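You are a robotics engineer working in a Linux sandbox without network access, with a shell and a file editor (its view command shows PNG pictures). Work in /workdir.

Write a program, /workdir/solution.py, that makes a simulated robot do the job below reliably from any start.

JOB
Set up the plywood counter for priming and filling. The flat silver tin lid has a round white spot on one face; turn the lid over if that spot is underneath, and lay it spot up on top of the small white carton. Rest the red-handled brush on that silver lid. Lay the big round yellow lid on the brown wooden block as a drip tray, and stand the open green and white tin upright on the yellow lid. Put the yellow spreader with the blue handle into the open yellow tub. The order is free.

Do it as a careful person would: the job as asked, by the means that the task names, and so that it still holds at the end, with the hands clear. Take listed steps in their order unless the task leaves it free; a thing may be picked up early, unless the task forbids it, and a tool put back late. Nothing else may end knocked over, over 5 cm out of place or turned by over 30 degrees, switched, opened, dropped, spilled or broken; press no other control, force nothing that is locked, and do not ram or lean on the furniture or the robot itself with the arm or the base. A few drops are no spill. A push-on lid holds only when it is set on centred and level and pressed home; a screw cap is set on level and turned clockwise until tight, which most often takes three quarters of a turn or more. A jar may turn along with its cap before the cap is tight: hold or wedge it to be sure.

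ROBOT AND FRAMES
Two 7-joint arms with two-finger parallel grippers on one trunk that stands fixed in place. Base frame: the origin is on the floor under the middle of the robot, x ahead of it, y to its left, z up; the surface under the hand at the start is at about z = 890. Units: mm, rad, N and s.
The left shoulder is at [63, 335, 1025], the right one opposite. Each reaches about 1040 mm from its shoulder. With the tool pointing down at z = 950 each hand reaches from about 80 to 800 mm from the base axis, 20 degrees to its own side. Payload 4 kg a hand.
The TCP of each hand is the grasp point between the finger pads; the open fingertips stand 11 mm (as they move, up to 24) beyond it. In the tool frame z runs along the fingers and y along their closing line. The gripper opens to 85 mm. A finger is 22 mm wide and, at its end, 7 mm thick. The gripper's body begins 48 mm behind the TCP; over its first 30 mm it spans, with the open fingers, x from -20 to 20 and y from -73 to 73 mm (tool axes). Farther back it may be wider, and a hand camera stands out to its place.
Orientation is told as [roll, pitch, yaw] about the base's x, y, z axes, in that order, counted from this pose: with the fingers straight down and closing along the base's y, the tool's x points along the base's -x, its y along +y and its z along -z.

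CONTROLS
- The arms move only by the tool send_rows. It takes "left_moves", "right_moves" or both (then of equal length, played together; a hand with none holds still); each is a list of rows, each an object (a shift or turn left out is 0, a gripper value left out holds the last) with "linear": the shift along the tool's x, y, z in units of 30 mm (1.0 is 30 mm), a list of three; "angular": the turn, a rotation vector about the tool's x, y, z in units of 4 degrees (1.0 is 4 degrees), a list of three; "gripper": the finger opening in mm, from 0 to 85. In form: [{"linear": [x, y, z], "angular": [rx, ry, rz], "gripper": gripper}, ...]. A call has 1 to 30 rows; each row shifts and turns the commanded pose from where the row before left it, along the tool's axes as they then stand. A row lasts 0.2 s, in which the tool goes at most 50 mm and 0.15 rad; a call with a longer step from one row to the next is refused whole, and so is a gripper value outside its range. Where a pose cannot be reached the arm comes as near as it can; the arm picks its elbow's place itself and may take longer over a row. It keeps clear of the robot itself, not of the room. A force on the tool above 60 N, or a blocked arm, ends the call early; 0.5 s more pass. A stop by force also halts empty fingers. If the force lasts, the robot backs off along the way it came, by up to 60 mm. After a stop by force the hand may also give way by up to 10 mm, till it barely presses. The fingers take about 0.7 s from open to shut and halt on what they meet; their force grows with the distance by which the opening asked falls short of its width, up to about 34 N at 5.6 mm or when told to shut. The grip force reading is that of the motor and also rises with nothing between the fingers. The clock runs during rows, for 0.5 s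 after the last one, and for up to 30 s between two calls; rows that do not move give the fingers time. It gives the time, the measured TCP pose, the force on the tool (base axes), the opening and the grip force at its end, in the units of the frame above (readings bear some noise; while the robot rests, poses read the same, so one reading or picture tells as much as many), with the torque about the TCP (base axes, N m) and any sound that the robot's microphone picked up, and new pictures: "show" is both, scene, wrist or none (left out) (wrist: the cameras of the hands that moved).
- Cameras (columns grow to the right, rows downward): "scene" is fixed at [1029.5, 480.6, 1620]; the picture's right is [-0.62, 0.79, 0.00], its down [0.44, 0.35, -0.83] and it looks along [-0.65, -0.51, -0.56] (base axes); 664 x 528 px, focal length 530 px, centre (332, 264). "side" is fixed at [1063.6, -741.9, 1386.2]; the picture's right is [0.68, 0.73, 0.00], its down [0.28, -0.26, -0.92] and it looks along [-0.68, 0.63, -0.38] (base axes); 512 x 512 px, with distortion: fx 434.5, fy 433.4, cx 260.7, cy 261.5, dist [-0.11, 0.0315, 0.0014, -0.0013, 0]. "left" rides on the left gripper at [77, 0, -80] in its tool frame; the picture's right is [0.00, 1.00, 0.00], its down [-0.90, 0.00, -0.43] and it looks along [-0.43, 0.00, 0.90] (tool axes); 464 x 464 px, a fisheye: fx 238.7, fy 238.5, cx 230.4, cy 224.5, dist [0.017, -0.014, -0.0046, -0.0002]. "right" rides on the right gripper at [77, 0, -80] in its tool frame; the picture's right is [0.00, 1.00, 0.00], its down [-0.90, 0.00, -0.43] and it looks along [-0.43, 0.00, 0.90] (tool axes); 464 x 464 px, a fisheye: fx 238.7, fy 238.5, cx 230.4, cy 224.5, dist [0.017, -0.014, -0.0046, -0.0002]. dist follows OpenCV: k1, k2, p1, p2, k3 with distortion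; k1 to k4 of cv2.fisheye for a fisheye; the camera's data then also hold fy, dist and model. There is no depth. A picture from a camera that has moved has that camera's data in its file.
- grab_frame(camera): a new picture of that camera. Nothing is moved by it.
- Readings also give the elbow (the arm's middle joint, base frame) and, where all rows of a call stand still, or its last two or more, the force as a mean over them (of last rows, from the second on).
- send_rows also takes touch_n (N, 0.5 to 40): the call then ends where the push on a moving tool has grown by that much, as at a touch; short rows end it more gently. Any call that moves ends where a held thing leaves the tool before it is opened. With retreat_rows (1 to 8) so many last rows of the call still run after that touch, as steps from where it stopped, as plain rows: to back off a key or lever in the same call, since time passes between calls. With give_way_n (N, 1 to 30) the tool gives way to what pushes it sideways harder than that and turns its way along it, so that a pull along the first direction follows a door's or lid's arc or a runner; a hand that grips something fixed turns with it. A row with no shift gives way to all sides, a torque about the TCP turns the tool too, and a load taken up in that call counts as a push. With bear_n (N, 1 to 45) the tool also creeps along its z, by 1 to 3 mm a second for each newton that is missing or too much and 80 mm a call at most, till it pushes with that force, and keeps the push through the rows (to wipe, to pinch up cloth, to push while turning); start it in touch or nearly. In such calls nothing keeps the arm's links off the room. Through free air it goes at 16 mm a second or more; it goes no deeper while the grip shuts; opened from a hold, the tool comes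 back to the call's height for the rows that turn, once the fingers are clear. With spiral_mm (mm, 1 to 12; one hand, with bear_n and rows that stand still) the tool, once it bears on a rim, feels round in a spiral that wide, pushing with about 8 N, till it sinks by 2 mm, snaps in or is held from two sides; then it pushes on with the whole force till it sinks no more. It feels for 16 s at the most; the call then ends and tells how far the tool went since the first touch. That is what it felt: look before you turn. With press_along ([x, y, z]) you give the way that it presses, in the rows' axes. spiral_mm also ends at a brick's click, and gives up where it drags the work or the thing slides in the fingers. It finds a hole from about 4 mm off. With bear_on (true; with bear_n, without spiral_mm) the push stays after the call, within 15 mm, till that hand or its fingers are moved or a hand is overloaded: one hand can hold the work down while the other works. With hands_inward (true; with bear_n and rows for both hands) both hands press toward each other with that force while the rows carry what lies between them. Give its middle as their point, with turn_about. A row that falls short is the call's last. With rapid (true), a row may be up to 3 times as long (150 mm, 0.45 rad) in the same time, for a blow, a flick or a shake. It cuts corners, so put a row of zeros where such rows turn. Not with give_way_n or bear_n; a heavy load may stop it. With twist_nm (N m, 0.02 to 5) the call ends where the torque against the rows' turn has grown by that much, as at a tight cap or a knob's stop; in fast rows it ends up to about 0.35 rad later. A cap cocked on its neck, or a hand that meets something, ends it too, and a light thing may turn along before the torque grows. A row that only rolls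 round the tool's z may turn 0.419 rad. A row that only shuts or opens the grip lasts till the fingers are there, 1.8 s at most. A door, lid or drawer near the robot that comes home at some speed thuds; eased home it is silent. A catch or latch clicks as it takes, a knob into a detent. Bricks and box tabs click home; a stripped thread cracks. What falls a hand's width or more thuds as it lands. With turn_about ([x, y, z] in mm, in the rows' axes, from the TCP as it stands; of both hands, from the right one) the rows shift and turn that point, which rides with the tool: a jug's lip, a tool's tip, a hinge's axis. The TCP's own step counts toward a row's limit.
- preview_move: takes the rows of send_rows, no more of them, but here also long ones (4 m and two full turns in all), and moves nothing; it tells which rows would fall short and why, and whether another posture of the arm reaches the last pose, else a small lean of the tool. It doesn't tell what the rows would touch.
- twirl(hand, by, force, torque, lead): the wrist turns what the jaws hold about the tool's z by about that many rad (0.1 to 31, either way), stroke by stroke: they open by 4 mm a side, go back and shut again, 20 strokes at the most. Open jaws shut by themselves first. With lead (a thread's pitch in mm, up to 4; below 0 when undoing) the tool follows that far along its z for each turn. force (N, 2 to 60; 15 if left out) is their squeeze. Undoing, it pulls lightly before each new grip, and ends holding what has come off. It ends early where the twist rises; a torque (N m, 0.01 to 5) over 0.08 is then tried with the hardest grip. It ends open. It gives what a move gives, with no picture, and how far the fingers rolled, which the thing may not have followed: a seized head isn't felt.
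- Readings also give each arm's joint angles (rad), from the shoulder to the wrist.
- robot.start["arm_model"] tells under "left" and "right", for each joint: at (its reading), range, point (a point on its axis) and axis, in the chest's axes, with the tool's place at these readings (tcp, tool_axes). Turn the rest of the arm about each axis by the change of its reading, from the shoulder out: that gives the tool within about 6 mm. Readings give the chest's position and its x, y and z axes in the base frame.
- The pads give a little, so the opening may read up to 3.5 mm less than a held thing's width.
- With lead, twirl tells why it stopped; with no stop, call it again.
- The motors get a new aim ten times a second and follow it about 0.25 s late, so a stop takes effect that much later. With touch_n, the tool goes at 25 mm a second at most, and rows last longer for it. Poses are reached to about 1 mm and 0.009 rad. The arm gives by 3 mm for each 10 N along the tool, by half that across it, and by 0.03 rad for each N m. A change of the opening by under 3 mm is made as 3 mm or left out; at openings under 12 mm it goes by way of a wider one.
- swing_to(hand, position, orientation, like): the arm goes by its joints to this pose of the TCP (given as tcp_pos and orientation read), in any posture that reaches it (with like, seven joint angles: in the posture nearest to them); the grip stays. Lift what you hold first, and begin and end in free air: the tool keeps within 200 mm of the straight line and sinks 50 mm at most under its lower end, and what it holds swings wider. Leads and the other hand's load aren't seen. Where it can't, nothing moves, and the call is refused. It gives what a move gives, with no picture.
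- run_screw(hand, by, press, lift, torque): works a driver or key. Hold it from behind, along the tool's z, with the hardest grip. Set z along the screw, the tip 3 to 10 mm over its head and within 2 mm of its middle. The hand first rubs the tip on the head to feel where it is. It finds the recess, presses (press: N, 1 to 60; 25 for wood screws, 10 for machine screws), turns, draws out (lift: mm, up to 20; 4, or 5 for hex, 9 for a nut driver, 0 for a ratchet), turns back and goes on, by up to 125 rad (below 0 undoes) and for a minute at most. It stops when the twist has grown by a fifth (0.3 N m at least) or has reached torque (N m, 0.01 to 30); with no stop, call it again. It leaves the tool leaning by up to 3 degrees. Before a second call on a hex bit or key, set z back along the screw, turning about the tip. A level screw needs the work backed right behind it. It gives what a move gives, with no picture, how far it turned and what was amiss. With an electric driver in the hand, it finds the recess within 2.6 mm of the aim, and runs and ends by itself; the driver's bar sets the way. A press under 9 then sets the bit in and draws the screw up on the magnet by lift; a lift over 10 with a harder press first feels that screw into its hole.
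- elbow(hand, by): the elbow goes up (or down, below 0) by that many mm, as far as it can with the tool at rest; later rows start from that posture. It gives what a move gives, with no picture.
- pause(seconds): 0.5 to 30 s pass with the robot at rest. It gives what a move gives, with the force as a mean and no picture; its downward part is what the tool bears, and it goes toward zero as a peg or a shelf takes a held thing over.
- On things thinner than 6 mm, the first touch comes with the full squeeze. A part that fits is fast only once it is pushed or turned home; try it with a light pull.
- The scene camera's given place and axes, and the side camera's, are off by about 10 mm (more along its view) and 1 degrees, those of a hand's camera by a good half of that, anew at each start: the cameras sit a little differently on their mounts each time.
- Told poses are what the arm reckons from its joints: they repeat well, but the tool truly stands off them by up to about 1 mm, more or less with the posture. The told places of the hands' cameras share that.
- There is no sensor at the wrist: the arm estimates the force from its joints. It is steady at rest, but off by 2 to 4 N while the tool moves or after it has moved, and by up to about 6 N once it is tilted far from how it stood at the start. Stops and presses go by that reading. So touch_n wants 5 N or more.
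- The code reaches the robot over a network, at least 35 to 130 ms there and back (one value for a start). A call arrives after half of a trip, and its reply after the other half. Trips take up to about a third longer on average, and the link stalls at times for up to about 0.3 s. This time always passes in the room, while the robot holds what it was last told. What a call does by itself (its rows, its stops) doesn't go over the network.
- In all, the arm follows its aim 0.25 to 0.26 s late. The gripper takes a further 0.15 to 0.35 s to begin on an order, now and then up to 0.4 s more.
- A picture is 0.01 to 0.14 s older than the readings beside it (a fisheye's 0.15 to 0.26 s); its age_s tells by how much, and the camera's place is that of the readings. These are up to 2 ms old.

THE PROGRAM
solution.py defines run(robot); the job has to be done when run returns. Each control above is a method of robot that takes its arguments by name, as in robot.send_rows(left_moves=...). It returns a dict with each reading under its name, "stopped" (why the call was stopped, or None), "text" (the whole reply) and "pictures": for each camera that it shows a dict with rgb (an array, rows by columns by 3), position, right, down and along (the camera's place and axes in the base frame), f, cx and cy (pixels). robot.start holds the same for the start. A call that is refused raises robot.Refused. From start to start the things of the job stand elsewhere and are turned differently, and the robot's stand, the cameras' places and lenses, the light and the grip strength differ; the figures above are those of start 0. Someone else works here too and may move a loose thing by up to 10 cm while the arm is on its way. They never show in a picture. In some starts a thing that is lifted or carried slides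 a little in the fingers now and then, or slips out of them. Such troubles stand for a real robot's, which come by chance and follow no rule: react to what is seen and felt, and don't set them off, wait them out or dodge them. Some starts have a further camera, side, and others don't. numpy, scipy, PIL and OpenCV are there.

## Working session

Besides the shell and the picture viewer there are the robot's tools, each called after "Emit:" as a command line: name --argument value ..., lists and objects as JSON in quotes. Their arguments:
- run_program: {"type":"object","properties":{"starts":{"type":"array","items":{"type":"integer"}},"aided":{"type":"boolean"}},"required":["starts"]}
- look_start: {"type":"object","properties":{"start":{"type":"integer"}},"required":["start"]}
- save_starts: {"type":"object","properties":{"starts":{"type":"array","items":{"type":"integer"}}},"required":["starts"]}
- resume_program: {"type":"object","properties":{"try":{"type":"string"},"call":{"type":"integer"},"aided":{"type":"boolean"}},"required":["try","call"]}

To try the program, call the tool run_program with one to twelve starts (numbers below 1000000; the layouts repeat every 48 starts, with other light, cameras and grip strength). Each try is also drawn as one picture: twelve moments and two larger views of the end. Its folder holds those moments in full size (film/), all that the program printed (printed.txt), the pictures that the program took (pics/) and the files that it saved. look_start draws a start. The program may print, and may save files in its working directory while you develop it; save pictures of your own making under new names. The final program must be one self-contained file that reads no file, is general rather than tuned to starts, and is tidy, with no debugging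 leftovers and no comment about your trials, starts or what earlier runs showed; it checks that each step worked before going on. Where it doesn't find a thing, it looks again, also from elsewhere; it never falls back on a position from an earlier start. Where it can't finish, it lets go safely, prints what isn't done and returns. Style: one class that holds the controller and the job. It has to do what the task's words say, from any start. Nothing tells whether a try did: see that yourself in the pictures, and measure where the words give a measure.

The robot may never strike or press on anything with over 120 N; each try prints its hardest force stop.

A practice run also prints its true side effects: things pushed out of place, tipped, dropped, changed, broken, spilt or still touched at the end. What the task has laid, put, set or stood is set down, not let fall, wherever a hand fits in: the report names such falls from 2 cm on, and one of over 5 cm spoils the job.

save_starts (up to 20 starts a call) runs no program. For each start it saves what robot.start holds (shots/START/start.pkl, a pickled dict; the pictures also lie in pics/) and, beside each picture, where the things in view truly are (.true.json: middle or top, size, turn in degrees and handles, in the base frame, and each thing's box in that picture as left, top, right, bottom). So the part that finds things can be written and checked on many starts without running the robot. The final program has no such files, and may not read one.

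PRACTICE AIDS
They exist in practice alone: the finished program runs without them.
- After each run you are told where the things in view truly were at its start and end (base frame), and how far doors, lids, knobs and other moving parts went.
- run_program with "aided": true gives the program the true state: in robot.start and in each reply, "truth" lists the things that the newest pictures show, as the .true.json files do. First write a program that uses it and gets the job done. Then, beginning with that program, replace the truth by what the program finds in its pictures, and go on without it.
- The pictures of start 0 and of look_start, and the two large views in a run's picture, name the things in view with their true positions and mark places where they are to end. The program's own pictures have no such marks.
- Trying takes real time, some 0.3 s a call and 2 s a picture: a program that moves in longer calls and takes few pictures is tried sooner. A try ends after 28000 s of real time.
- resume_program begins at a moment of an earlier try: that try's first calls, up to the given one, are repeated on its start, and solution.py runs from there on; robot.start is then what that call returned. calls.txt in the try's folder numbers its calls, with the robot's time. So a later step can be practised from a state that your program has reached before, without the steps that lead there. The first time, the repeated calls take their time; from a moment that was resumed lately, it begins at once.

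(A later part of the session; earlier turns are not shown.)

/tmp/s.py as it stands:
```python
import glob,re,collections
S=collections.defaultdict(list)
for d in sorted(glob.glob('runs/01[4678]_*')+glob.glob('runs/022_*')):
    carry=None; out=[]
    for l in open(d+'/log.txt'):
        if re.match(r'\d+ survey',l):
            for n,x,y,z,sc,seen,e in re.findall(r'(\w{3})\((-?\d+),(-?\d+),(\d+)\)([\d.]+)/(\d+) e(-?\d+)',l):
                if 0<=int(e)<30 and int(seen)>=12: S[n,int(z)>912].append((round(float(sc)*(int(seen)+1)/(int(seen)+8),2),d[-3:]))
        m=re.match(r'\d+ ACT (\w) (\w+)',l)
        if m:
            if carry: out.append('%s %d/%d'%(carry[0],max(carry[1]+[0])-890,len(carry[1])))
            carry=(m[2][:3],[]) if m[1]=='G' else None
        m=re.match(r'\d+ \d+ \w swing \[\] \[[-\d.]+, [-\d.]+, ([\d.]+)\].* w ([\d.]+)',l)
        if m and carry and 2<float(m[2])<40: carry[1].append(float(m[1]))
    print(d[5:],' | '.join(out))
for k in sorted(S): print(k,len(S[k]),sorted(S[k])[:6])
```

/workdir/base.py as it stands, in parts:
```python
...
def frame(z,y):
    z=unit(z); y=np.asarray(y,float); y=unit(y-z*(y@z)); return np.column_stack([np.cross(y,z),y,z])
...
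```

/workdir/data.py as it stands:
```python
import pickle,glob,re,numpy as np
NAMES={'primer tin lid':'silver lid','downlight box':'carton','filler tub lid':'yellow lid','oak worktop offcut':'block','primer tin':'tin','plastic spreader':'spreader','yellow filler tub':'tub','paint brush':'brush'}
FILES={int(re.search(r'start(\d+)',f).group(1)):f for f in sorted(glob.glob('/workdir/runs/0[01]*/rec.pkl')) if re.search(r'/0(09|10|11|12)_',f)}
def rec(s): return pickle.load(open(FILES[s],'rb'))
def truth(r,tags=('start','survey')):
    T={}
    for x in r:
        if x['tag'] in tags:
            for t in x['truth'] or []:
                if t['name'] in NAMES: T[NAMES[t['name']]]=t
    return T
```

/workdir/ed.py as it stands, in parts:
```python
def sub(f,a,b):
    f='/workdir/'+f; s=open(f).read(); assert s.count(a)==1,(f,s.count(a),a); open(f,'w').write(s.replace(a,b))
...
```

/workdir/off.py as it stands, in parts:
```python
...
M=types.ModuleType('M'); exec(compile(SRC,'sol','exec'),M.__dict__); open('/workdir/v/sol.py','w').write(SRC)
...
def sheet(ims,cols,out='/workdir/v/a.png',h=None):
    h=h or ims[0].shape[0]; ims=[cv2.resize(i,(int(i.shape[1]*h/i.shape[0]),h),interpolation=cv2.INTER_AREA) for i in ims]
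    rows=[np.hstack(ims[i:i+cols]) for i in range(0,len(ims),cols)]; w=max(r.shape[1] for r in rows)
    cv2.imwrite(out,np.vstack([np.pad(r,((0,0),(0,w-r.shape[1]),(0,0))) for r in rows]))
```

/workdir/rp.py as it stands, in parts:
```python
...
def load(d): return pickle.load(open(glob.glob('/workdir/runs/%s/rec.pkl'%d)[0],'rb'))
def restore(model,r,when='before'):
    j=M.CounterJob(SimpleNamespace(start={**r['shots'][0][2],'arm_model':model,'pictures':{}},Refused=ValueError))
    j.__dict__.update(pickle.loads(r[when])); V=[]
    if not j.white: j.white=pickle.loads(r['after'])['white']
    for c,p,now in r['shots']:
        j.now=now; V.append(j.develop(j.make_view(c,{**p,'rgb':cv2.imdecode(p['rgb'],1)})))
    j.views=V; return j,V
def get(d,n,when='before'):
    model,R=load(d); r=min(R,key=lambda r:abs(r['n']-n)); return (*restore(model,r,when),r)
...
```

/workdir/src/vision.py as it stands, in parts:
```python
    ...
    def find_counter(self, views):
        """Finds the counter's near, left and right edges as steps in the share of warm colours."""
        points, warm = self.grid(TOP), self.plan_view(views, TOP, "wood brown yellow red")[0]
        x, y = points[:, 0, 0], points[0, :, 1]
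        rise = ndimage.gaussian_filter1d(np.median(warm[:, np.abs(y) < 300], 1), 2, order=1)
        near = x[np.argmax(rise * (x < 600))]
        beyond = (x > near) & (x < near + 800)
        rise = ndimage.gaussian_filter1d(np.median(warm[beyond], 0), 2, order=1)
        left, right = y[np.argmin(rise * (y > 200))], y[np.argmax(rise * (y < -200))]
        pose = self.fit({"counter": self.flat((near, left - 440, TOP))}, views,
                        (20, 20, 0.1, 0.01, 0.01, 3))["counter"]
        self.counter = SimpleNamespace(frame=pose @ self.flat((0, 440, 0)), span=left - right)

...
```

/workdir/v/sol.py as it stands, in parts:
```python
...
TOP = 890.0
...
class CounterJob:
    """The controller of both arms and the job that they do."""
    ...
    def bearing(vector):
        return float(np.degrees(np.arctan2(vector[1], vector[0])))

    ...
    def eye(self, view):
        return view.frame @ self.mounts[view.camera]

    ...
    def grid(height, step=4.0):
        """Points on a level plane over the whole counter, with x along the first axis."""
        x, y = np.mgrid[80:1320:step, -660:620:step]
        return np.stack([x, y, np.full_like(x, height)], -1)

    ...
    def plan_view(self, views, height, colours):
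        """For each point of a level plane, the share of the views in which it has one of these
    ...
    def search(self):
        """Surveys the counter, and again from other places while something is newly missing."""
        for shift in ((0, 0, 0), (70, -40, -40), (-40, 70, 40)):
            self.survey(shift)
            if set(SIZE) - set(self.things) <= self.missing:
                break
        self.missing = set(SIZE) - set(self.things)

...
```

```bash
cd /workdir && cat build.sh src/dev.py rp.py x1.py lg.sh mkexp.sh e1.py both.sh; ls runs | tail -60; ls runs/*/rec.pkl | wc -l
```

```text
#!/bin/bash
# build.sh [dev]: solution.py from src parts; "dev" appends the logging harness
cd /workdir; (cat src/head.py; echo; cat src/motion.py src/vision.py src/watch.py src/job.py; [ -n "$1" ] && cat src/$1.py) > solution.py; python -m pyflakes solution.py 2>/dev/null; python -c "compile(open('solution.py').read(),'s','exec')"; wc -l solution.py


# ------------------------------------------------------------------ dev harness (not in the final file)
import pickle,time
NAMES={'primer tin lid':'silver lid','downlight box':'carton','filler tub lid':'yellow lid','oak worktop offcut':'block','primer tin':'tin','plastic spreader':'spreader','yellow filler tub':'tub','paint brush':'brush'}
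class Tap:
    def __init__(s,robot): s.r=robot; s.start=robot.start; s.Refused=robot.Refused; s.n=0; s.truth={}; s.log=open('log.txt','w')
    def __getattr__(s,name):
        def call(**a):
            try: o=getattr(s.r,name)(**a)
            except s.Refused as e: s.n+=1; print('REFUSED',name,str(e)[:150]); print(s.n,'REFUSED',name,e,file=s.log); raise
            s.n+=1
            for t in o.get('truth') or []:
                if t['name'] in NAMES: s.truth[NAMES[t['name']]]=t
            if name=='grab_frame': s.pic=s.n
            elif name!='pause':
                h=a.get('hand') or [k[:-6] for k in a if k.endswith('_moves')][0]
                print(s.n,'%.0f'%o['t'],h[0],name[:5],[k for k in a if k.endswith('_n')],o[h+'_tcp_pos'],'F',o[h+'_contact_force'],'w',o[h+'_width'],'q',np.round(o[h+'_joint angles'],2).tolist(),'dq %.2f'%np.abs(np.array(a['like'])-o[h+'_joint angles']).max() if 'like' in a else '',(o['stopped'] or '')[:120],o.get('sound') or '',file=s.log,flush=True)
                if o['stopped'] and 'touch_n' not in a: print('STOP',s.n,o['stopped'][:100])
            return o
        return call
class Dev(CounterJob):
    def __init__(s,r): super().__init__(r); s.rec=[]; s.shots=[]
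    def say(s,*a): print(s.robot.n,*a,file=s.robot.log,flush=True)
    def make_view(s,c,p):
        s.shots.append((c,{**p,'rgb':cv2.imencode('.png',p['rgb'])[1]},{k:v for k,v in s.now.items() if k not in('pictures','truth','text')})); return super().make_view(c,p)
    def state(s): return pickle.dumps({k:getattr(s,k) for k in ('held','rest','things','clutter','counter','mounts','white','spot_up','missing','handled','redo','high_side')})
    def watched(s,kind,f,*a):
        s.shots=[]; s.robot.truth={}; before=s.state(); old=dict(s.things); r=f(*a); T=dict(s.robot.truth); out=[]; bad=[]
        s.rec.append(dict(kind=kind,n=s.robot.n,before=before,after=s.state(),shots=s.shots,truth=T))
        for n,p in s.things.items():
            c=s.apply(p,np.array([[0,0,16.5 if n=='yellow lid' else SIZE[n][2]/2]]))[0]
            e=np.linalg.norm(c-T[n]['centre']) if n in T else -1
            if n in old and np.linalg.norm((p-old[n])[:3,3])>25 and not any(l and l.name==n for l in s.held.values()): bad.append('%s moved %d'%(n,np.linalg.norm((p-old[n])[:3,3])))
            out.append('%s(%d,%d,%d)%.2f/%d e%.0f'%(n[:3],*p[:3,3],*s.agreement(n,p,s.views),e))
            if e>8 and not (n=='spreader' and s.done(n)): bad.append('%s err %.0f'%(n,e))
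        s.say(kind,' '.join(out),'spot',s.spot_up,'high',s.high_side[:2].round(1).tolist(),'gone',r,'truth',[(n[:3],t['centre'],t['tilt']) for n,t in T.items() if n in GOAL])
        if bad or r: print('[%d'%s.robot.n,kind,*bad,'gone %s]'%r if r else ']',end=' ')
        return r
    def look(s): return s.watched('look',super().look)
    def survey(s,shift): print('|',end=' '); return s.watched('survey',super().survey,shift)
    def act(s,a,f,n,p):
        d=np.degrees(np.arcsin(-p.poses[1][2,2])); s.say('ACT',a,n,p.hand,p.cost,d); k=s.robot.n; r=f(n,p)
        print('%s%s-%s%d@%d%s%s'%(a,n[:2],p.hand[0],round(d),k,'ASIDE' if a=='P' and p.note.aside else '','' if r else '!FAIL'),end=' '); return r
    def slide(s,n,p): return s.act('s',super().slide,n,p)
    def nudge(s,n,p): return s.act('n',super().nudge,n,p)
    def pick(s,n,p): return s.act('G',super().pick,n,p)
    def place(s,n,p): return s.act('P',super().place,n,p)
    def go_to(s,p):
        r=super().go_to(p)
        if not r: print('NOROUTE@%d'%s.robot.n if s.still_holds(p.hand) else 'LOST@%d'%s.robot.n,end=' ')
        return r
    def next_step(s,n):
        r=super().next_step(n)
        if r[2] is None: print('NOPLAN-%s-%s@%d'%(r[0].__name__,r[1][:2],s.robot.n),end=' ')
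        return r
def run(robot):
    j=Dev(Tap(robot)); t=time.process_time()
    try: j.work()
    finally: pickle.dump((robot.start['arm_model'],j.rec),open('rec.pkl','wb')); print('cpu %.0f'%(time.process_time()-t))
"""replay helpers for dev runs: load(rundir) -> list of records; restore(rec) -> job with state before, views"""
from off import *
import pickle,glob,sys
def load(d): return pickle.load(open(glob.glob('/workdir/runs/%s/rec.pkl'%d)[0],'rb'))
def restore(model,r,when='before'):
    j=M.CounterJob(SimpleNamespace(start={**r['shots'][0][2],'arm_model':model,'pictures':{}},Refused=ValueError))
    j.__dict__.update(pickle.loads(r[when])); V=[]
    if not j.white: j.white=pickle.loads(r['after'])['white']
    for c,p,now in r['shots']:
        j.now=now; V.append(j.develop(j.make_view(c,{**p,'rgb':cv2.imdecode(p['rgb'],1)})))
    j.views=V; return j,V
def get(d,n,when='before'):
    model,R=load(d); r=min(R,key=lambda r:abs(r['n']-n)); return (*restore(model,r,when),r)
def crop(j,v,c,half,poses,size=300):
    p=j.project(v,np.array([c],float))[0]; d=np.linalg.norm(j.eye(v)[:3,3]-c); h=int(np.clip(half*v.focal[0]/d,20,230)); z=2
    im=np.pad(draw(j,v,poses,z=z),((900,900),(900,900),(0,0))); x,y=(np.clip(p,-200,860)*z+900).astype(int)
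    return cv2.resize(im[y-z*h:y+z*h,x-z*h:x+z*h],(size,size),interpolation=cv2.INTER_AREA)
if __name__=='__main__':   # rp.py out-cols half  dir:n:name ...
    ims=[]
    for a in sys.argv[3:]:
        d,n,name=a.split(':'); j,V,r=get(d,int(n),'after'); name=[k for k in M.SIZE if k.startswith(name)][0]
        c=np.array(r['truth'][name]['centre']) if name in r['truth'] else j.at(name)
        ims+=[crop(j,v,c,float(sys.argv[2]),{name:j.things[name]} if name in j.things else {}) for v in (V if len(V)<6 else [V[k] for k in (1,2,6,8)])]
    sheet(ims,int(sys.argv[1]))
from rp import *
j,V,r=get('042_start338',0,'after')
warm=j.plan_view(V,M.TOP,"wood brown yellow red")[0]
ims=[(warm.clip(0,1)*255).astype(np.uint8)[...,None].repeat(3,2)]
P=j.grid(M.TOP)
for v in V: ims.append(j.sample(np.ascontiguousarray(v.rgb[...,::-1]),j.project(v,P),cv2.INTER_LINEAR))
x=P[:,0,0]; y=P[0,:,1]; prof=np.median(warm[:,np.abs(y)<300],1); print(np.c_[x,prof][40:100:2].T.round(2))
print({k:v.round(3) for k,v in j.white.items()},[v.camera for v in V])
ims.append((j.plan_view(V,M.TOP,"bare")[0].clip(0,1)*255).astype(np.uint8)[...,None].repeat(3,2))
sheet(ims,4)
#!/bin/bash
# lg.sh rundir from to [width]
awk -v a=$2 -v b=$3 '$1>=a && $1<=b' /workdir/runs/$1/log.txt | sed -E 's/ q \[[^]]*\]//; s/\.0([],])/\1/g; s/, /,/g; s/ \[\] / /' | cut -c1-${4:-420}
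#!/bin/bash
# mkexp.sh file.py : solution.py = dev build + exp_base + file
cd /workdir; ./build.sh dev >/dev/null; cat src/exp_base.py $1 >> solution.py; python -c "compile(open('solution.py').read(),'s','exec')"
def run(robot):
    if robot.start['t']>1:
        s=robot.start; print({k:s[k] for k in ('t','right_tcp_pos','right_orientation','right_width','right_finger_force','right_contact_force','right_moment')})
        T={}
        for c in ('scene','side','right'):
            for t in robot.grab_frame(camera=c).get('truth') or []: T[t['name']]=t
        for n in ('filler tub lid','oak worktop offcut'): print(n,T.get(n) and {k:T[n][k] for k in ('centre','tilt','yaw')})
        return
    j=Dev(Tap(robot)); j.search(); print(j.counter.frame[:3,3],j.bearing(j.counter.frame[:3,0]),j.counter.span)
    pickle.dump((robot.start['arm_model'],j.rec),open('rec.pkl','wb'))
export OMP_NUM_THREADS=1 OPENBLAS_NUM_THREADS=1
python $1 h0 > v/h0.txt 2>&1 & python $1 h1 > v/h1.txt 2>&1; wait; cat v/h0.txt v/h1.txt | cut -c1-${2:-400}
030_start267
030_start274
030_start279
030_start283
031_start283
032_start274
033_start244
034_start288
034_start289
034_start290
034_start291
034_start292
034_start295
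034_start296
034_start297
034_start299
034_start300
034_start301
034_start302
035_start303
035_start305
035_start307
035_start310
035_start312
035_start315
035_start317
035_start318
035_start319
035_start320
035_start321
035_start322
036_start293
036_start294
036_start298
036_start311
036_start324
036_start325
036_start327
036_start331
036_start332
036_start333
036_start334
036_start335
037_start336
037_start337
037_start338
037_start339
037_start340
037_start343
037_start344
037_start345
037_start347
037_start348
037_start349
037_start350
038_start347
039_start347
040_start347
041_start347
042_start338
121
```

```bash
cd /workdir && cat off.py | head -40; ./build.sh >/dev/null; cat > x2.py <<'EOF'
from rp import *
import os
out={}
files=sorted(glob.glob('/workdir/runs/*/rec.pkl'))
part=int(sys.argv[1])
for f in files[part::2]:
    d=f.split('/')[-2]
    try:
        model,R=load(d); r=R[0]
        if r['kind']!='survey' or pickle.loads(r['before'])['counter'] is not None: continue
        j,V=restore(model,r,'before')
        a=pickle.loads(r['after'])
        raw=np.array([j.plan_view(V,M.TOP,c) for c in ("wood brown yellow red","bare")])
        j.mounts=a['mounts']
        cal=np.array([j.plan_view(V,M.TOP,c) for c in ("wood brown yellow red","bare")])
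        out[d]=dict(raw=raw.astype(np.float16),cal=cal.astype(np.float16),counter=a['counter'],things=a['things'],truth=r['truth'])
        print(d,a['counter'].frame[:2,3].round(),round(j.bearing(a['counter'].frame[:3,0]),1),a['counter'].span,a['things'].get('yellow lid',np.eye(4))[:2,3].round(),flush=True)
    except Exception as e: print(d,'ERR',repr(e)[:100])
pickle.dump(out,open('/tmp/plans%d.pkl'%part,'wb'))
EOF
export OMP_NUM_THREADS=1 OPENBLAS_NUM_THREADS=1; nproc; (python x2.py 0 > v/h0.txt 2>&1 & python x2.py 1 > v/h1.txt 2>&1; wait); sort v/h0.txt v/h1.txt
```

```text
"""offline helpers: build the class from src and rebuild views from records"""
import data,numpy as np,cv2,types,time
from types import SimpleNamespace
import os
SRC=''.join(open('/workdir/src/%s.py'%n).read()+('\n' if n=='head' else '') for n in ('head','motion','vision','watch','job') if os.path.exists('/workdir/src/%s.py'%n))
M=types.ModuleType('M'); exec(compile(SRC,'sol','exec'),M.__dict__); open('/workdir/v/sol.py','w').write(SRC)
np.set_printoptions(precision=2,suppress=True,linewidth=200)
def job(r,cams=None):
    st={**r[0]['now'],'pictures':{x['camera']:0 for x in r if cams is None or x['camera'] in cams}}
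    return M.CounterJob(SimpleNamespace(start=st,Refused=ValueError))
def views(j,r,tags=('survey',)):
    out=[]
    for x in r:
        if x['tag'] in tags and x['camera'] in j.mounts: j.now=x['now']; out.append(j.make_view(x['camera'],x['pic']))
    return out
PAL=np.array([(0,0,0),(140,80,20),(255,220,0),(255,0,0),(0,0,255),(0,160,0),(200,180,150),(255,255,255),(40,40,40),(0,0,0)],np.uint8)
def draw(j,v,poses,labels=False,z=1):
    im=(np.einsum('khw,kc->hwc',np.array(list(v.masks.values())),PAL.astype(np.float32)).clip(0,255).astype(np.uint8) if labels else v.rgb)[...,::-1].copy(); im[v.free==0]=im[v.free==0]//2+np.array([60,0,60],np.uint8)
    im=cv2.resize(im,None,fx=z,fy=z,interpolation=cv2.INTER_CUBIC)
    for n,p in poses.items():
        e=j.edges(n,p,v,1.5)
        for q,m in zip(j.project(v,j.apply(p,e.points)),e.match): cv2.circle(im,tuple(((q+.5)*z).astype(int).tolist()),1,(0,int(255*m),int(255*(1-m))),-1)
    return im
def sheet(ims,cols,out='/workdir/v/a.png',h=None):
    h=h or ims[0].shape[0]; ims=[cv2.resize(i,(int(i.shape[1]*h/i.shape[0]),h),interpolation=cv2.INTER_AREA) for i in ims]
    rows=[np.hstack(ims[i:i+cols]) for i in range(0,len(ims),cols)]; w=max(r.shape[1] for r in rows)
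    cv2.imwrite(out,np.vstack([np.pad(r,((0,0),(0,w-r.shape[1]),(0,0))) for r in rows]))
1
009_start27 ERR ValueError('too many values to unpack (expected 2)')
009_start39 ERR ValueError('too many values to unpack (expected 2)')
009_start4 ERR ValueError('too many values to unpack (expected 2)')
009_start9 ERR ValueError('too many values to unpack (expected 2)')
010_start0 ERR ValueError('too many values to unpack (expected 2)')
010_start1 ERR ValueError('too many values to unpack (expected 2)')
010_start11 ERR ValueError('too many values to unpack (expected 2)')
010_start12 ERR ValueError('too many values to unpack (expected 2)')
010_start13 ERR ValueError('too many values to unpack (expected 2)')
010_start14 ERR ValueError('too many values to unpack (expected 2)')
010_start15 ERR ValueError('too many values to unpack (expected 2)')
010_start16 ERR ValueError('too many values to unpack (expected 2)')
010_start2 ERR ValueError('too many values to unpack (expected 2)')
010_start3 ERR ValueError('too many values to unpack (expected 2)')
010_start7 ERR ValueError('too many values to unpack (expected 2)')
010_start8 ERR ValueError('too many values to unpack (expected 2)')
011_start65 ERR ValueError('too many values to unpack (expected 2)')
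011_start67 ERR ValueError('too many values to unpack (expected 2)')
011_start70 ERR ValueError('too many values to unpack (expected 2)')
011_start72 ERR ValueError('too many values to unpack (expected 2)')
011_start77 ERR ValueError('too many values to unpack (expected 2)')
011_start78 ERR ValueError('too many values to unpack (expected 2)')
011_start79 ERR ValueError('too many values to unpack (expected 2)')
011_start80 ERR ValueError('too many values to unpack (expected 2)')
011_start81 ERR ValueError('too many values to unpack (expected 2)')
011_start82 ERR ValueError('too many values to unpack (expected 2)')
011_start84 ERR ValueError('too many values to unpack (expected 2)')
011_start85 ERR ValueError('too many values to unpack (expected 2)')
012_start100 ERR ValueError('too many values to unpack (expected 2)')
012_start105 ERR ValueError('too many values to unpack (expected 2)')
012_start123 ERR ValueError('too many values to unpack (expected 2)')
012_start135 ERR ValueError('too many values to unpack (expected 2)')
012_start58 ERR ValueError('too many values to unpack (expected 2)')
012_start74 ERR ValueError('too many values to unpack (expected 2)')
012_start91 ERR ValueError('too many values to unpack (expected 2)')
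012_start92 ERR ValueError('too many values to unpack (expected 2)')
012_start93 ERR ValueError('too many values to unpack (expected 2)')
012_start94 ERR ValueError('too many values to unpack (expected 2)')
012_start95 ERR ValueError('too many values to unpack (expected 2)')
013_start0 [189. 367.] -0.1 956.0 [ 309. -100.]
013_start3 [292. 416.] -0.2 956.0 [411. -50.]
014_start1 [290. 367.] -0.1 952.0 [ 410. -101.]
014_start2 [339. 417.] -0.1 956.0 [459. -51.]
014_start3 [292. 416.] -0.2 956.0 [411. -50.]
014_start7 [392. 416.] -0.4 956.0 [511. -51.]
016_start15 [389. 418.] -0.1 960.0 [510. -50.]
016_start24 [390. 418.] -0.1 956.0 [511. -50.]
016_start4 [239. 418.] -0.1 956.0 [359. -50.]
016_start9 [288. 366.] -0.1 952.0 [ 409. -101.]
017_start13 [341. 417.] -0.2 952.0 [461. -50.]
017_start17 [192. 368.] -0.3 952.0 [ 310. -100.]
017_start27 [340. 416.] -0.1 952.0 [461. -50.]
017_start34 [390. 367.] -0.1 956.0 [ 510. -101.]
017_start39 [339. 416.] -0.1 956.0 [460. -51.]
017_start8 [291. 366.] -0.2 952.0 [ 411. -100.]
018_start155 [339. 416.] -0.3 948.0 [460. -51.]
018_start156 [340. 417.] -0.3 960.0 [460. -50.]
018_start158 [289. 366.] -0.2 952.0 [ 409. -101.]
018_start163 [290. 367.] -0.1 956.0 [411. -99.]
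018_start166 [340. 416.] -0.1 952.0 [461. -51.]
018_start171 [341. 418.] -0.2 956.0 [461. -50.]
018_start173 [389. 416.] -0.0 972.0 [510. -51.]
018_start174 [290. 417.] -0.1 952.0 [410. -49.]
018_start175 [340. 367.] -0.2 964.0 [ 460. -101.]
022_start149 [342. 418.] -0.3 956.0 [461. -50.]
022_start160 [342. 368.] -0.1 960.0 [462. -99.]
022_start176 [339. 367.] -0.0 984.0 [ 461. -100.]
022_start177 [390. 366.] -0.1 952.0 [ 512. -101.]
022_start180 [339. 366.] -0.1 952.0 [ 460. -100.]
022_start181 [389. 418.] -0.0 960.0 [511. -49.]
022_start187 [193. 366.] -0.3 952.0 [ 310. -101.]
022_start188 [342. 367.] -0.3 952.0 [ 461. -101.]
022_start189 [290. 417.] -0.2 952.0 [410. -50.]
022_start190 [340. 367.] -0.1 976.0 [461. -99.]
022_start191 [291. 416.] -0.1 952.0 [411. -49.]
023_start156 [340. 417.] -0.3 960.0 [460. -50.]
023_start189 [291. 417.] -0.2 952.0 [410. -50.]
023_start190 [340. 367.] -0.1 976.0 [462. -99.]
023_start192 [191. 367.] -0.3 952.0 [ 309. -101.]
023_start196 [241. 417.] -0.2 956.0 [361. -50.]
023_start197 [340. 416.] -0.2 952.0 [460. -51.]
023_start219 [342. 417.] -0.1 952.0 [462. -50.]
023_start226 [390. 366.] -0.3 960.0 [ 510. -101.]
023_start235 [191. 367.] -0.1 956.0 [ 310. -100.]
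030_start240 [192. 367.] -0.3 952.0 [ 310. -100.]
030_start244 [242. 414.] 0.0 956.0 [362. -51.]
030_start248 [290. 368.] -0.1 956.0 [411. -99.]
030_start249 [291. 367.] -0.1 952.0 [ 411. -100.]
030_start253 [340. 417.] -0.2 952.0 [461. -50.]
030_start255 [389. 417.] -0.1 952.0 [510. -51.]
030_start257 [190. 366.] -0.1 980.0 [ 309. -100.]
030_start264 [391. 416.] -0.0 952.0 [512. -51.]
030_start267 [340. 417.] -0.2 952.0 [461. -50.]
030_start274 [391. 366.] -0.1 952.0 [ 512. -101.]
030_start279 [340. 416.] -0.1 952.0 [460. -50.]
030_start283 [191. 368.] -0.2 956.0 [ 309. -100.]
034_start288 [193. 367.] -0.4 956.0 [ 310. -101.]
034_start289 [290. 366.] -0.2 952.0 [ 410. -100.]
034_start290 [342. 416.] -0.2 956.0 [461. -50.]
034_start291 [290. 418.] 0.0 956.0 [410. -50.]
034_start292 [242. 416.] -0.1 952.0 [361. -50.]
034_start295 [389. 416.] -0.2 956.0 [511. -51.]
034_start296 [289. 367.] -0.1 956.0 [ 410. -101.]
034_start297 [291. 367.] -0.1 956.0 [ 411. -100.]
034_start299 [338. 415.] -0.0 956.0 [460. -51.]
034_start300 [341. 417.] -0.1 952.0 [461. -50.]
034_start301 [342. 417.] -0.2 952.0 [462. -50.]
034_start302 [289. 365.] -0.1 956.0 [ 410. -102.]
035_start303 [390. 416.] -0.0 956.0 [511. -51.]
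035_start305 [189. 370.] -0.1 960.0 [309. -98.]
035_start307 [291. 366.] -0.1 948.0 [411. -99.]
035_start310 [341. 416.] -0.1 952.0 [462. -50.]
035_start312 [388. 418.] -0.0 960.0 [510. -49.]
035_start315 [341. 418.] -0.2 956.0 [460. -50.]
035_start317 [388. 416.] -0.1 972.0 [510. -51.]
035_start318 [291. 417.] -0.2 952.0 [411. -49.]
035_start319 [341. 367.] -0.1 956.0 [461. -99.]
035_start320 [341. 369.] -0.2 956.0 [461. -99.]
035_start321 [391. 367.] -0.2 972.0 [ 511. -100.]
035_start322 [389. 368.] -0.1 960.0 [ 511. -100.]
042_start338 [403. 417.] -0.3 952.0 [461. -50.]
```

```bash
cd /workdir && cat > x3.py <<'EOF'
from off import *
import pickle
from scipy import ndimage
D={}
for p in (0,1): D.update(pickle.load(open('/tmp/plans%d.pkl'%p,'rb')))
P=M.CounterJob.grid(M.TOP); x,y=P[:,0,0],P[0,:,1]
ims=[]
for k in ('042_start338','034_start288','022_start176','035_start321'):
    for w in ('raw','cal'):
        L=D[k][w].astype(np.float32)
        ims.append((np.dstack([(-L[0,1]).clip(0,1),L[0,0].clip(0,1)*.5,L[0,1].clip(0,1)])*255).astype(np.uint8))
sheet(ims,4)
EOF
python x3.py
```

```text
(no output)
```

View /workdir/v/a.png

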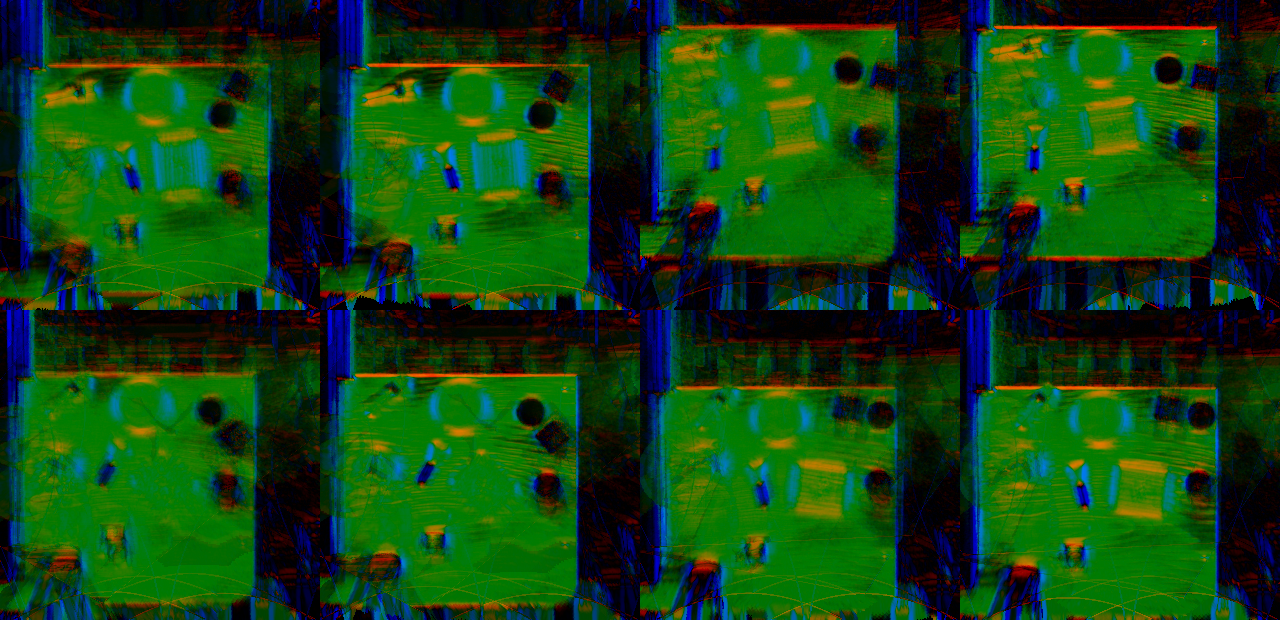

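```bash
cd /workdir && cat > x3.py <<'EOF'
from off import *
import pickle
from scipy import ndimage
D={}
for p in (0,1): D.update(pickle.load(open('/tmp/plans%d.pkl'%p,'rb')))
P=M.CounterJob.grid(M.TOP); x,y=P[:,0,0],P[0,:,1]
g=ndimage.gaussian_filter1d
def margin(score,ax,true,ok):
    hit=ok&(np.abs(ax-true)<14); far=ok&(np.abs(ax-true)>22)
    return score[hit].max(),score[far].max(),ax[ok][np.argmax(score[ok])]-true
def variants(warm,bare,edge,sign):
    st=lambda p,s: sign*g(p,s,order=1)*s*2.5
    e=g(edge,1)
    return {'old':st(warm,2),'edge':e,'bare':st(bare,2),'warm+edge':st(warm,2)+e,'warm4+edge':st(warm,4)+e,'w+b+e':(st(warm,3)+st(bare,3))/2+e,
      'prod':st(warm,3).clip(0)*e.clip(0),'prodb':(st(warm,3)+st(bare,3)).clip(0)*e.clip(0),'w8+e':st(warm,8)+e,'prod8':st(warm,8).clip(0)*e.clip(0)}
R={}
for k,d in D.items():
    ty=d['things']['yellow lid'][:2,3]; near,left=ty[0]-120,ty[1]+467
    for w in ('raw','cal'):
        L=d[w].astype(np.float32); m=np.abs(y)<300; b=(x>near)&(x<near+800)
        A=[np.median(l[:,m],1) for l in (L[0,0],L[1,0],L[0,1])]; B=[np.median(l[b],0) for l in (L[0,0],L[1,0],-L[0,1])]
        for side,prof,sign,ax,true,ok in (('near',A,1,x,near,x<600),('left',B,-1,y,left,y>200),('right',B,1,y,left-954,y<-200)):
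            for n,s in variants(*prof,sign).items(): R.setdefault((side,w,n),[]).append((*margin(s,ax,true,ok),k))
for key in sorted(R):
    v=R[key]; a=np.array([u[:3] for u in v]); ratio=a[:,0]/np.maximum(a[:,1],1e-3); o=np.argsort(ratio)
    print(key,'ratio low',ratio[o[:4]],'med %.1f'%np.median(ratio),'err',a[:,2].min().round(),a[:,2].max().round(),v[o[0]][3])
EOF
python x3.py
```

```text
('left', 'cal', 'bare') ratio low [0.08 0.1  0.25 0.25] med 1.7 err -1.0 236.0 035_start312
('left', 'cal', 'edge') ratio low [5.02 5.64 6.83 7.65] med 28.6 err -4.0 2.0 014_start7
('left', 'cal', 'old') ratio low [1.46 1.89 1.92 2.15] med 5.3 err -5.0 4.0 018_start155
('left', 'cal', 'prod') ratio low [10.35 11.29 12.56 16.04] med 195.7 err -4.0 3.0 023_start197
('left', 'cal', 'prod8') ratio low [5.67 6.23 7.49 8.23] med 66.8 err -4.0 3.0 014_start7
('left', 'cal', 'prodb') ratio low [ 7.84 12.54 12.76 12.95] med 212.6 err -4.0 3.0 023_start197
('left', 'cal', 'w+b+e') ratio low [2.67 2.9  3.26 3.63] med 8.8 err -4.0 3.0 023_start197
('left', 'cal', 'w8+e') ratio low [1.67 1.68 1.73 1.75] med 2.1 err -4.0 3.0 035_start312
('left', 'cal', 'warm+edge') ratio low [3.28 3.34 3.35 3.6 ] med 10.9 err -4.0 3.0 018_start155
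('left', 'cal', 'warm4+edge') ratio low [2.33 2.36 2.41 2.42] med 3.9 err -4.0 3.0 016_start24
('left', 'raw', 'bare') ratio low [0.12 0.13 0.14 0.16] med 1.5 err -21.0 237.0 022_start181
('left', 'raw', 'edge') ratio low [1.2  1.44 1.85 2.16] med 10.7 err -12.0 13.0 023_start197
('left', 'raw', 'old') ratio low [0.84 1.26 1.42 1.48] med 3.6 err -16.0 27.0 034_start302
('left', 'raw', 'prod') ratio low [1.32 2.47 2.84 3.85] med 41.4 err -12.0 13.0 034_start302
('left', 'raw', 'prod8') ratio low [1.39 1.48 2.01 2.27] med 14.6 err -12.0 13.0 034_start302
('left', 'raw', 'prodb') ratio low [1.02 2.35 2.43 2.91] med 43.2 err -12.0 19.0 034_start302
('left', 'raw', 'w+b+e') ratio low [0.99 1.46 1.51 1.84] med 4.5 err -12.0 19.0 034_start302
('left', 'raw', 'w8+e') ratio low [1.09 1.21 1.22 1.3 ] med 1.8 err -12.0 13.0 034_start302
('left', 'raw', 'warm+edge') ratio low [1.08 1.45 1.95 2.02] med 5.4 err -12.0 13.0 034_start302
('left', 'raw', 'warm4+edge') ratio low [1.12 1.41 1.45 1.6 ] med 2.7 err -12.0 11.0 034_start302
('near', 'cal', 'bare') ratio low [0.77 1.15 1.2  1.21] med 2.9 err -8.0 93.0 022_start191
('near', 'cal', 'edge') ratio low [2.53 2.59 2.76 2.9 ] med 3.9 err -4.0 1.0 022_start160
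('near', 'cal', 'old') ratio low [0.87 1.37 1.37 1.42] med 3.0 err -8.0 59.0 042_start338
('near', 'cal', 'prod') ratio low [5.98 6.39 6.51 6.89] med 14.4 err -5.0 2.0 022_start189
('near', 'cal', 'prod8') ratio low [3.32 3.8  4.08 4.11] med 7.1 err -3.0 1.0 018_start174
('near', 'cal', 'prodb') ratio low [5.26 5.84 5.9  6.54] med 13.7 err -4.0 1.0 022_start160
('near', 'cal', 'w+b+e') ratio low [2.39 2.51 2.55 2.62] med 3.7 err -4.0 1.0 022_start160
('near', 'cal', 'w8+e') ratio low [1.76 1.77 1.78 1.78] med 2.2 err -3.0 1.0 034_start289
('near', 'cal', 'warm+edge') ratio low [2.44 2.92 2.96 3.03] med 4.0 err -5.0 2.0 022_start160
('near', 'cal', 'warm4+edge') ratio low [2.31 2.34 2.38 2.4 ] med 3.2 err -4.0 1.0 030_start248
('near', 'raw', 'bare') ratio low [0.72 0.79 0.84 1.43] med 2.5 err -13.0 146.0 022_start191
('near', 'raw', 'edge') ratio low [1.87 1.88 1.91 1.95] med 3.1 err -13.0 8.0 016_start4
('near', 'raw', 'old') ratio low [0.79 1.17 1.39 1.62] med 2.5 err -13.0 63.0 042_start338
('near', 'raw', 'prod') ratio low [2.85 3.38 3.42 3.64] med 9.3 err -8.0 7.0 034_start302
('near', 'raw', 'prod8') ratio low [2.05 2.32 2.38 2.38] med 4.5 err -13.0 8.0 034_start302
('near', 'raw', 'prodb') ratio low [2.67 2.93 2.94 3.3 ] med 9.4 err -13.0 6.0 034_start302
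('near', 'raw', 'w+b+e') ratio low [1.62 1.73 1.73 1.78] med 2.9 err -9.0 6.0 034_start302
('near', 'raw', 'w8+e') ratio low [1.31 1.4  1.46 1.47] med 1.8 err -7.0 8.0 034_start302
('near', 'raw', 'warm+edge') ratio low [1.85 1.94 1.94 2.06] med 3.3 err -13.0 7.0 034_start302
('near', 'raw', 'warm4+edge') ratio low [1.55 1.69 1.74 1.76] med 2.5 err -8.0 6.0 034_start302
('right', 'cal', 'bare') ratio low [0.53 0.54 0.55 0.57] med 3.0 err -2.0 244.0 022_start181
('right', 'cal', 'edge') ratio low [0.9  0.95 0.96 0.97] med 1.3 err -21.0 11.0 014_start1
('right', 'cal', 'old') ratio low [0.84 0.86 0.89 0.91] med 2.6 err -29.0 4.0 023_start190
('right', 'cal', 'prod') ratio low [1.01 1.06 1.09 1.13] med 2.8 err -21.0 8.0 022_start176
('right', 'cal', 'prod8') ratio low [0.98 1.03 1.04 1.05] med 1.5 err -20.0 11.0 014_start1
('right', 'cal', 'prodb') ratio low [2.47 3.15 3.31 3.57] med 9.1 err -6.0 7.0 022_start176
('right', 'cal', 'w+b+e') ratio low [1.42 1.44 1.49 1.51] med 2.3 err -6.0 7.0 022_start190
('right', 'cal', 'w8+e') ratio low [1.01 1.03 1.03 1.04] med 1.2 err -18.0 8.0 014_start1
('right', 'cal', 'warm+edge') ratio low [0.89 0.9  0.92 0.97] med 1.7 err -29.0 8.0 022_start176
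('right', 'cal', 'warm4+edge') ratio low [1.03 1.1  1.12 1.12] med 1.5 err -18.0 7.0 014_start1
('right', 'raw', 'bare') ratio low [0.27 0.28 0.35 0.36] med 1.6 err -114.0 248.0 035_start312
('right', 'raw', 'edge') ratio low [0.63 0.69 0.84 0.86] med 1.5 err -29.0 15.0 014_start1
('right', 'raw', 'old') ratio low [0.44 0.51 0.63 0.65] med 1.9 err -42.0 18.0 017_start17
('right', 'raw', 'prod') ratio low [0.42 0.45 0.63 0.76] med 2.4 err -35.0 15.0 014_start1
('right', 'raw', 'prod8') ratio low [0.63 0.66 0.87 0.88] med 1.7 err -29.0 11.0 014_start1
('right', 'raw', 'prodb') ratio low [0.9  0.92 1.01 1.06] med 3.0 err -32.0 15.0 014_start1
('right', 'raw', 'w+b+e') ratio low [0.75 0.92 0.92 0.95] med 1.7 err -25.0 15.0 014_start1
('right', 'raw', 'w8+e') ratio low [0.84 0.84 0.95 0.96] med 1.3 err -25.0 11.0 017_start17
('right', 'raw', 'warm+edge') ratio low [0.64 0.65 0.71 0.72] med 1.7 err -37.0 11.0 014_start1
('right', 'raw', 'warm4+edge') ratio low [0.68 0.71 0.86 0.93] med 1.5 err -29.0 11.0 014_start1
```

```bash
cd /workdir && cat > /tmp/p.py <<'EOF'
from ed import *
sub('src/vision.py','''        """Finds the counter's near, left and right edges as steps in the share of warm colours."""
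        points, warm = self.grid(TOP), self.plan_view(views, TOP, "wood brown yellow red")[0]
        x, y = points[:, 0, 0], points[0, :, 1]
        rise = ndimage.gaussian_filter1d(np.median(warm[:, np.abs(y) < 300], 1), 2, order=1)
        near = x[np.argmax(rise * (x < 600))]
        beyond = (x > near) & (x < near + 800)
        rise = ndimage.gaussian_filter1d(np.median(warm[beyond], 0), 2, order=1)
        left''','''        """Finds the counter's near, left and right edges: straight lines that the views agree
        on, and at which the colour of the wood begins."""
        points, plan = self.grid(TOP), self.plan_view(views, TOP, "wood bare brown yellow red")
        x, y = points[:, 0, 0], points[0, :, 1]

        def rises(share, edge):
            return (ndimage.gaussian_filter1d(share, 3, order=1)
                    * np.clip(ndimage.gaussian_filter1d(edge, 1), 0, None))

        share, edge = np.median(plan[:2, :, np.abs(y) < 300], 2)
        near = x[np.argmax(rises(share, edge) * (x < 600))]
        share, edge = np.median(plan[:2, (x > near) & (x < near + 800)], 1)
        rise = rises(share, -edge)
        left''')
EOF
cat ed.py; PYTHONPATH=. python /tmp/p.py; cat > x4.py <<'EOF'
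from rp import *
files=sorted(glob.glob('/workdir/runs/0[1-4]*/rec.pkl'))
for f in files:
    d=f.split('/')[-2]
    if d<'013': continue
    model,R=load(d); r=R[0]
    if r['kind']!='survey' or pickle.loads(r['before'])['counter'] is not None: continue
    j,V=restore(model,r,'before'); a=pickle.loads(r['after']); ty=a['things']['yellow lid'][:2,3]; o=[]
    for cal in (0,1):
        if cal: j.mounts=a['mounts']
        j.find_counter(V); o+=[*(j.counter.frame[:2,3]-ty-(-120,467)).round(),j.counter.span,round(j.bearing(j.counter.frame[:3,0]),1)]
    print(d,np.array(o),flush=True)
EOF
export OMP_NUM_THREADS=1 OPENBLAS_NUM_THREADS=1; python x4.py > v/h0.txt; python - <<'EOF'
import numpy as np,re
a=np.array([[float(v) for v in re.search(r'\[(.*)\]',l).group(1).split()] for l in open('/workdir/v/h0.txt')]); print(len(a),a.min(0),a.max(0))
EOF
grep 338 v/h0.txt
```

```text
def sub(f,a,b):
    f='/workdir/'+f; s=open(f).read(); assert s.count(a)==1,(f,s.count(a),a); open(f,'w').write(s.replace(a,b))
def cut(f,a,b,new=''):
    f='/workdir/'+f; s=open(f).read(); i=s.index(a); k=s.index(b,i) if b else len(s); open(f,'w').write(s[:i]+new+s[k:])
82 [-8.00e+00 -1.20e+01  9.32e+02 -8.00e-01 -2.00e+00 -2.00e+00  9.44e+02
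 -4.00e-01] [ 9.00e+00  1.20e+01  9.96e+02  6.00e-01  3.00e+00  1.00e+00  9.64e+02
 -0.00e+00]
042_start338 [ -1.   -0.  952.   -0.2  -2.   -0.  952.   -0.2]
```

```bash
cd /workdir && cat runs/037_start347/printed.txt | head -20; sed -n 55,90p runs/037_start347/calls.txt | cut -c1-220; for d in runs/03[45]_*; do awk '/ACT G yellow/{f=1} f&&/ l | r /{printf "%s ", $0 ~ /swing/ ? "s" : "m"; match($0,/ w [0-9.]+/); printf "%s ", substr($0,RSTART+3,RLENGTH-3)} /ACT P yellow/{f=0; print ""}' $d/log.txt | cut -c1-200 | sed "s|^|${d#runs/} |"; done
```

```text
The silver lid has slipped while it was carried.
55 100.7 s swing_to
56 101.7 s pause
57 101.8 s grab_frame
58 101.8 s grab_frame
59 101.9 s grab_frame
60 101.9 s grab_frame
61 103.3 s send_rows
62 106.6 s send_rows
63 108.2 s send_rows
64 111.1 s send_rows
65 112.5 s send_rows
66 114.0 s swing_to
67 115.0 s swing_to
68 115.9 s swing_to
69 116.9 s swing_to
70 117.8 s swing_to
71 118.8 s swing_to
72 119.9 s swing_to
73 121.2 s swing_to
74 122.3 s pause
75 122.3 s grab_frame
76 122.4 s grab_frame
77 122.4 s grab_frame
78 122.5 s grab_frame
79 124.6 s swing_to
80 126.2 s swing_to
81 127.4 s swing_to
82 128.4 s pause
83 128.4 s grab_frame
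84 128.5 s grab_frame
85 128.6 s grab_frame
86 128.6 s grab_frame
87 130.8 s swing_to
88 131.8 s pause
89 131.9 s grab_frame
90 132.0 s grab_frame
034_start288 m 70.3 m 69.9 m 20.4 m 20.4 m 19.9 s 19.5 s 19.5 s 19.5 s 19.5 s 19.5 s 19.5 s 19.5 s 19.5 s 19.5 s 19.5 s 19.5 
034_start289 m 70.8 m 70.8 m 28.8 m 20.5 m 20.5 s 20.5 s 20.5 s 20.5 s 20.5 s 20.5 
034_start290 m 70.0 m 70.0 m 27.5 m 20.3 m 20.3 s 20.3 s 20.3 
034_start291 m 70.4 m 70.4 m 27.6 m 20.4 m 20.4 s 20.4 s 20.4 s 20.4 s 20.4 s 20.4 s 20.4 s 20.4 
034_start292 m 70.6 m 70.6 m 44.1 m 21.1 m 19.9 s 19.9 s 19.9 s 19.9 
034_start295 m 70.4 m 70.4 m 29.1 m 20.1 m 20.1 s 19.5 s 19.5 s 19.5 s 19.5 s 19.5 
034_start296 m 71.0 m 71.0 m 28.1 m 20.3 m 20.3 s 20.3 s 20.3 s 19.9 s 19.9 s 19.9 s 19.9 s 19.9 
034_start297 m 70.4 m 70.4 m 43.5 m 21.6 m 20.4 s 19.6 s 19.6 s 19.6 s 19.6 
034_start299 m 70.4 m 70.4 m 29.2 m 20.4 m 20.4 s 20.4 s 20.4 s 20.1 s 20.1 s 20.1 s 20.1 s 20.1 
034_start300 m 70.7 m 70.7 m 28.4 m 20.1 m 20.1 s 20.1 s 19.6 s 19.6 s 19.6 
034_start301 m 70.4 m 70.4 m 27.2 m 20.4 m 19.6 s 19.6 s 19.6 s 19.6 s 19.6 s 18.8 s 0.0 m 47.6 m 47.6 m 85.3 s 85.3 s 85.3 s 85.3 s 85.3 s 85.3 s 85.3 s 85.3 s 85.3 s 85.3 s 85.3 m 60.3 s 60.3 s 60.3 s 60.3 s 60.
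034_start302 m 70.0 m 70.0 m 29.2 m 20.4 m 20.4 s 20.4 s 20.0 s 20.0 s 20.0 
035_start303 m 70.3 m 70.3 m 29.3 m 20.9 m 20.1 s 20.1 s 19.8 s 19.8 s 19.8 s 19.8 s 19.8 s 19.8 
035_start305 m 70.0 m 70.0 m 20.7 m 20.7 m 20.1 s 20.1 s 20.1 s 20.1 s 20.1 s 19.6 s 19.6 s 19.6 s 19.6 
035_start307 m 70.4 m 70.0 m 28.0 m 20.4 m 20.4 s 20.4 s 20.4 s 20.4 s 20.4 s 20.4 s 20.4 
035_start310 m 70.3 m 70.0 m 28.4 m 20.5 m 20.5 s 20.5 s 20.5 s 20.5 s 20.5 s 20.5 s 20.5 s 20.5 s 20.5 
035_start312 m 70.4 m 70.4 m 28.4 m 20.3 m 20.0 s 20.0 s 20.0 s 20.0 s 20.0 s 20.0 s 20.0 
035_start315 m 70.4 m 70.4 m 35.6 m 20.8 m 20.0 s 20.0 s 20.0 s 20.0 s 20.0 s 20.0 s 20.0 s 20.0 
035_start317 m 71.0 m 71.0 m 28.7 m 20.1 m 20.1 s 20.1 s 20.1 s 20.1 s 20.1 s 20.1 s 20.1 
035_start318 m 70.7 m 70.7 m 28.5 m 20.5 m 20.5 s 20.5 s 20.5 s 20.5 s 19.5 s 19.5 s 19.5 s 19.5 s 19.5 s 19.5 
035_start319 m 70.4 m 70.4 m 27.6 m 20.0 m 20.4 s 20.4 s 20.4 s 20.4 s 20.4 s 20.4 s 20.4 s 20.4 s 20.4 s 20.4 s 20.4 s 20.4 
035_start320 m 70.1 m 70.1 m 28.8 m 20.4 m 20.4 s 20.4 s 20.4 s 20.4 s 20.4 s 20.4 
035_start321 m 70.4 m 70.4 m 28.0 m 20.0 m 20.0 s 19.6 s 19.6 s 19.6 s 19.2 s 19.6 s 19.2 s 19.6 
035_start322 m 69.9 m 69.7 m 28.1 m 20.5 m 20.0 s 20.0 s 20.0 s 20.0 s 20.0 s 20.0 s 20.0 s 20.0 s 20.0 s 20.0 s 20.0 s 20.0 s 20.0 s 20.0 
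```

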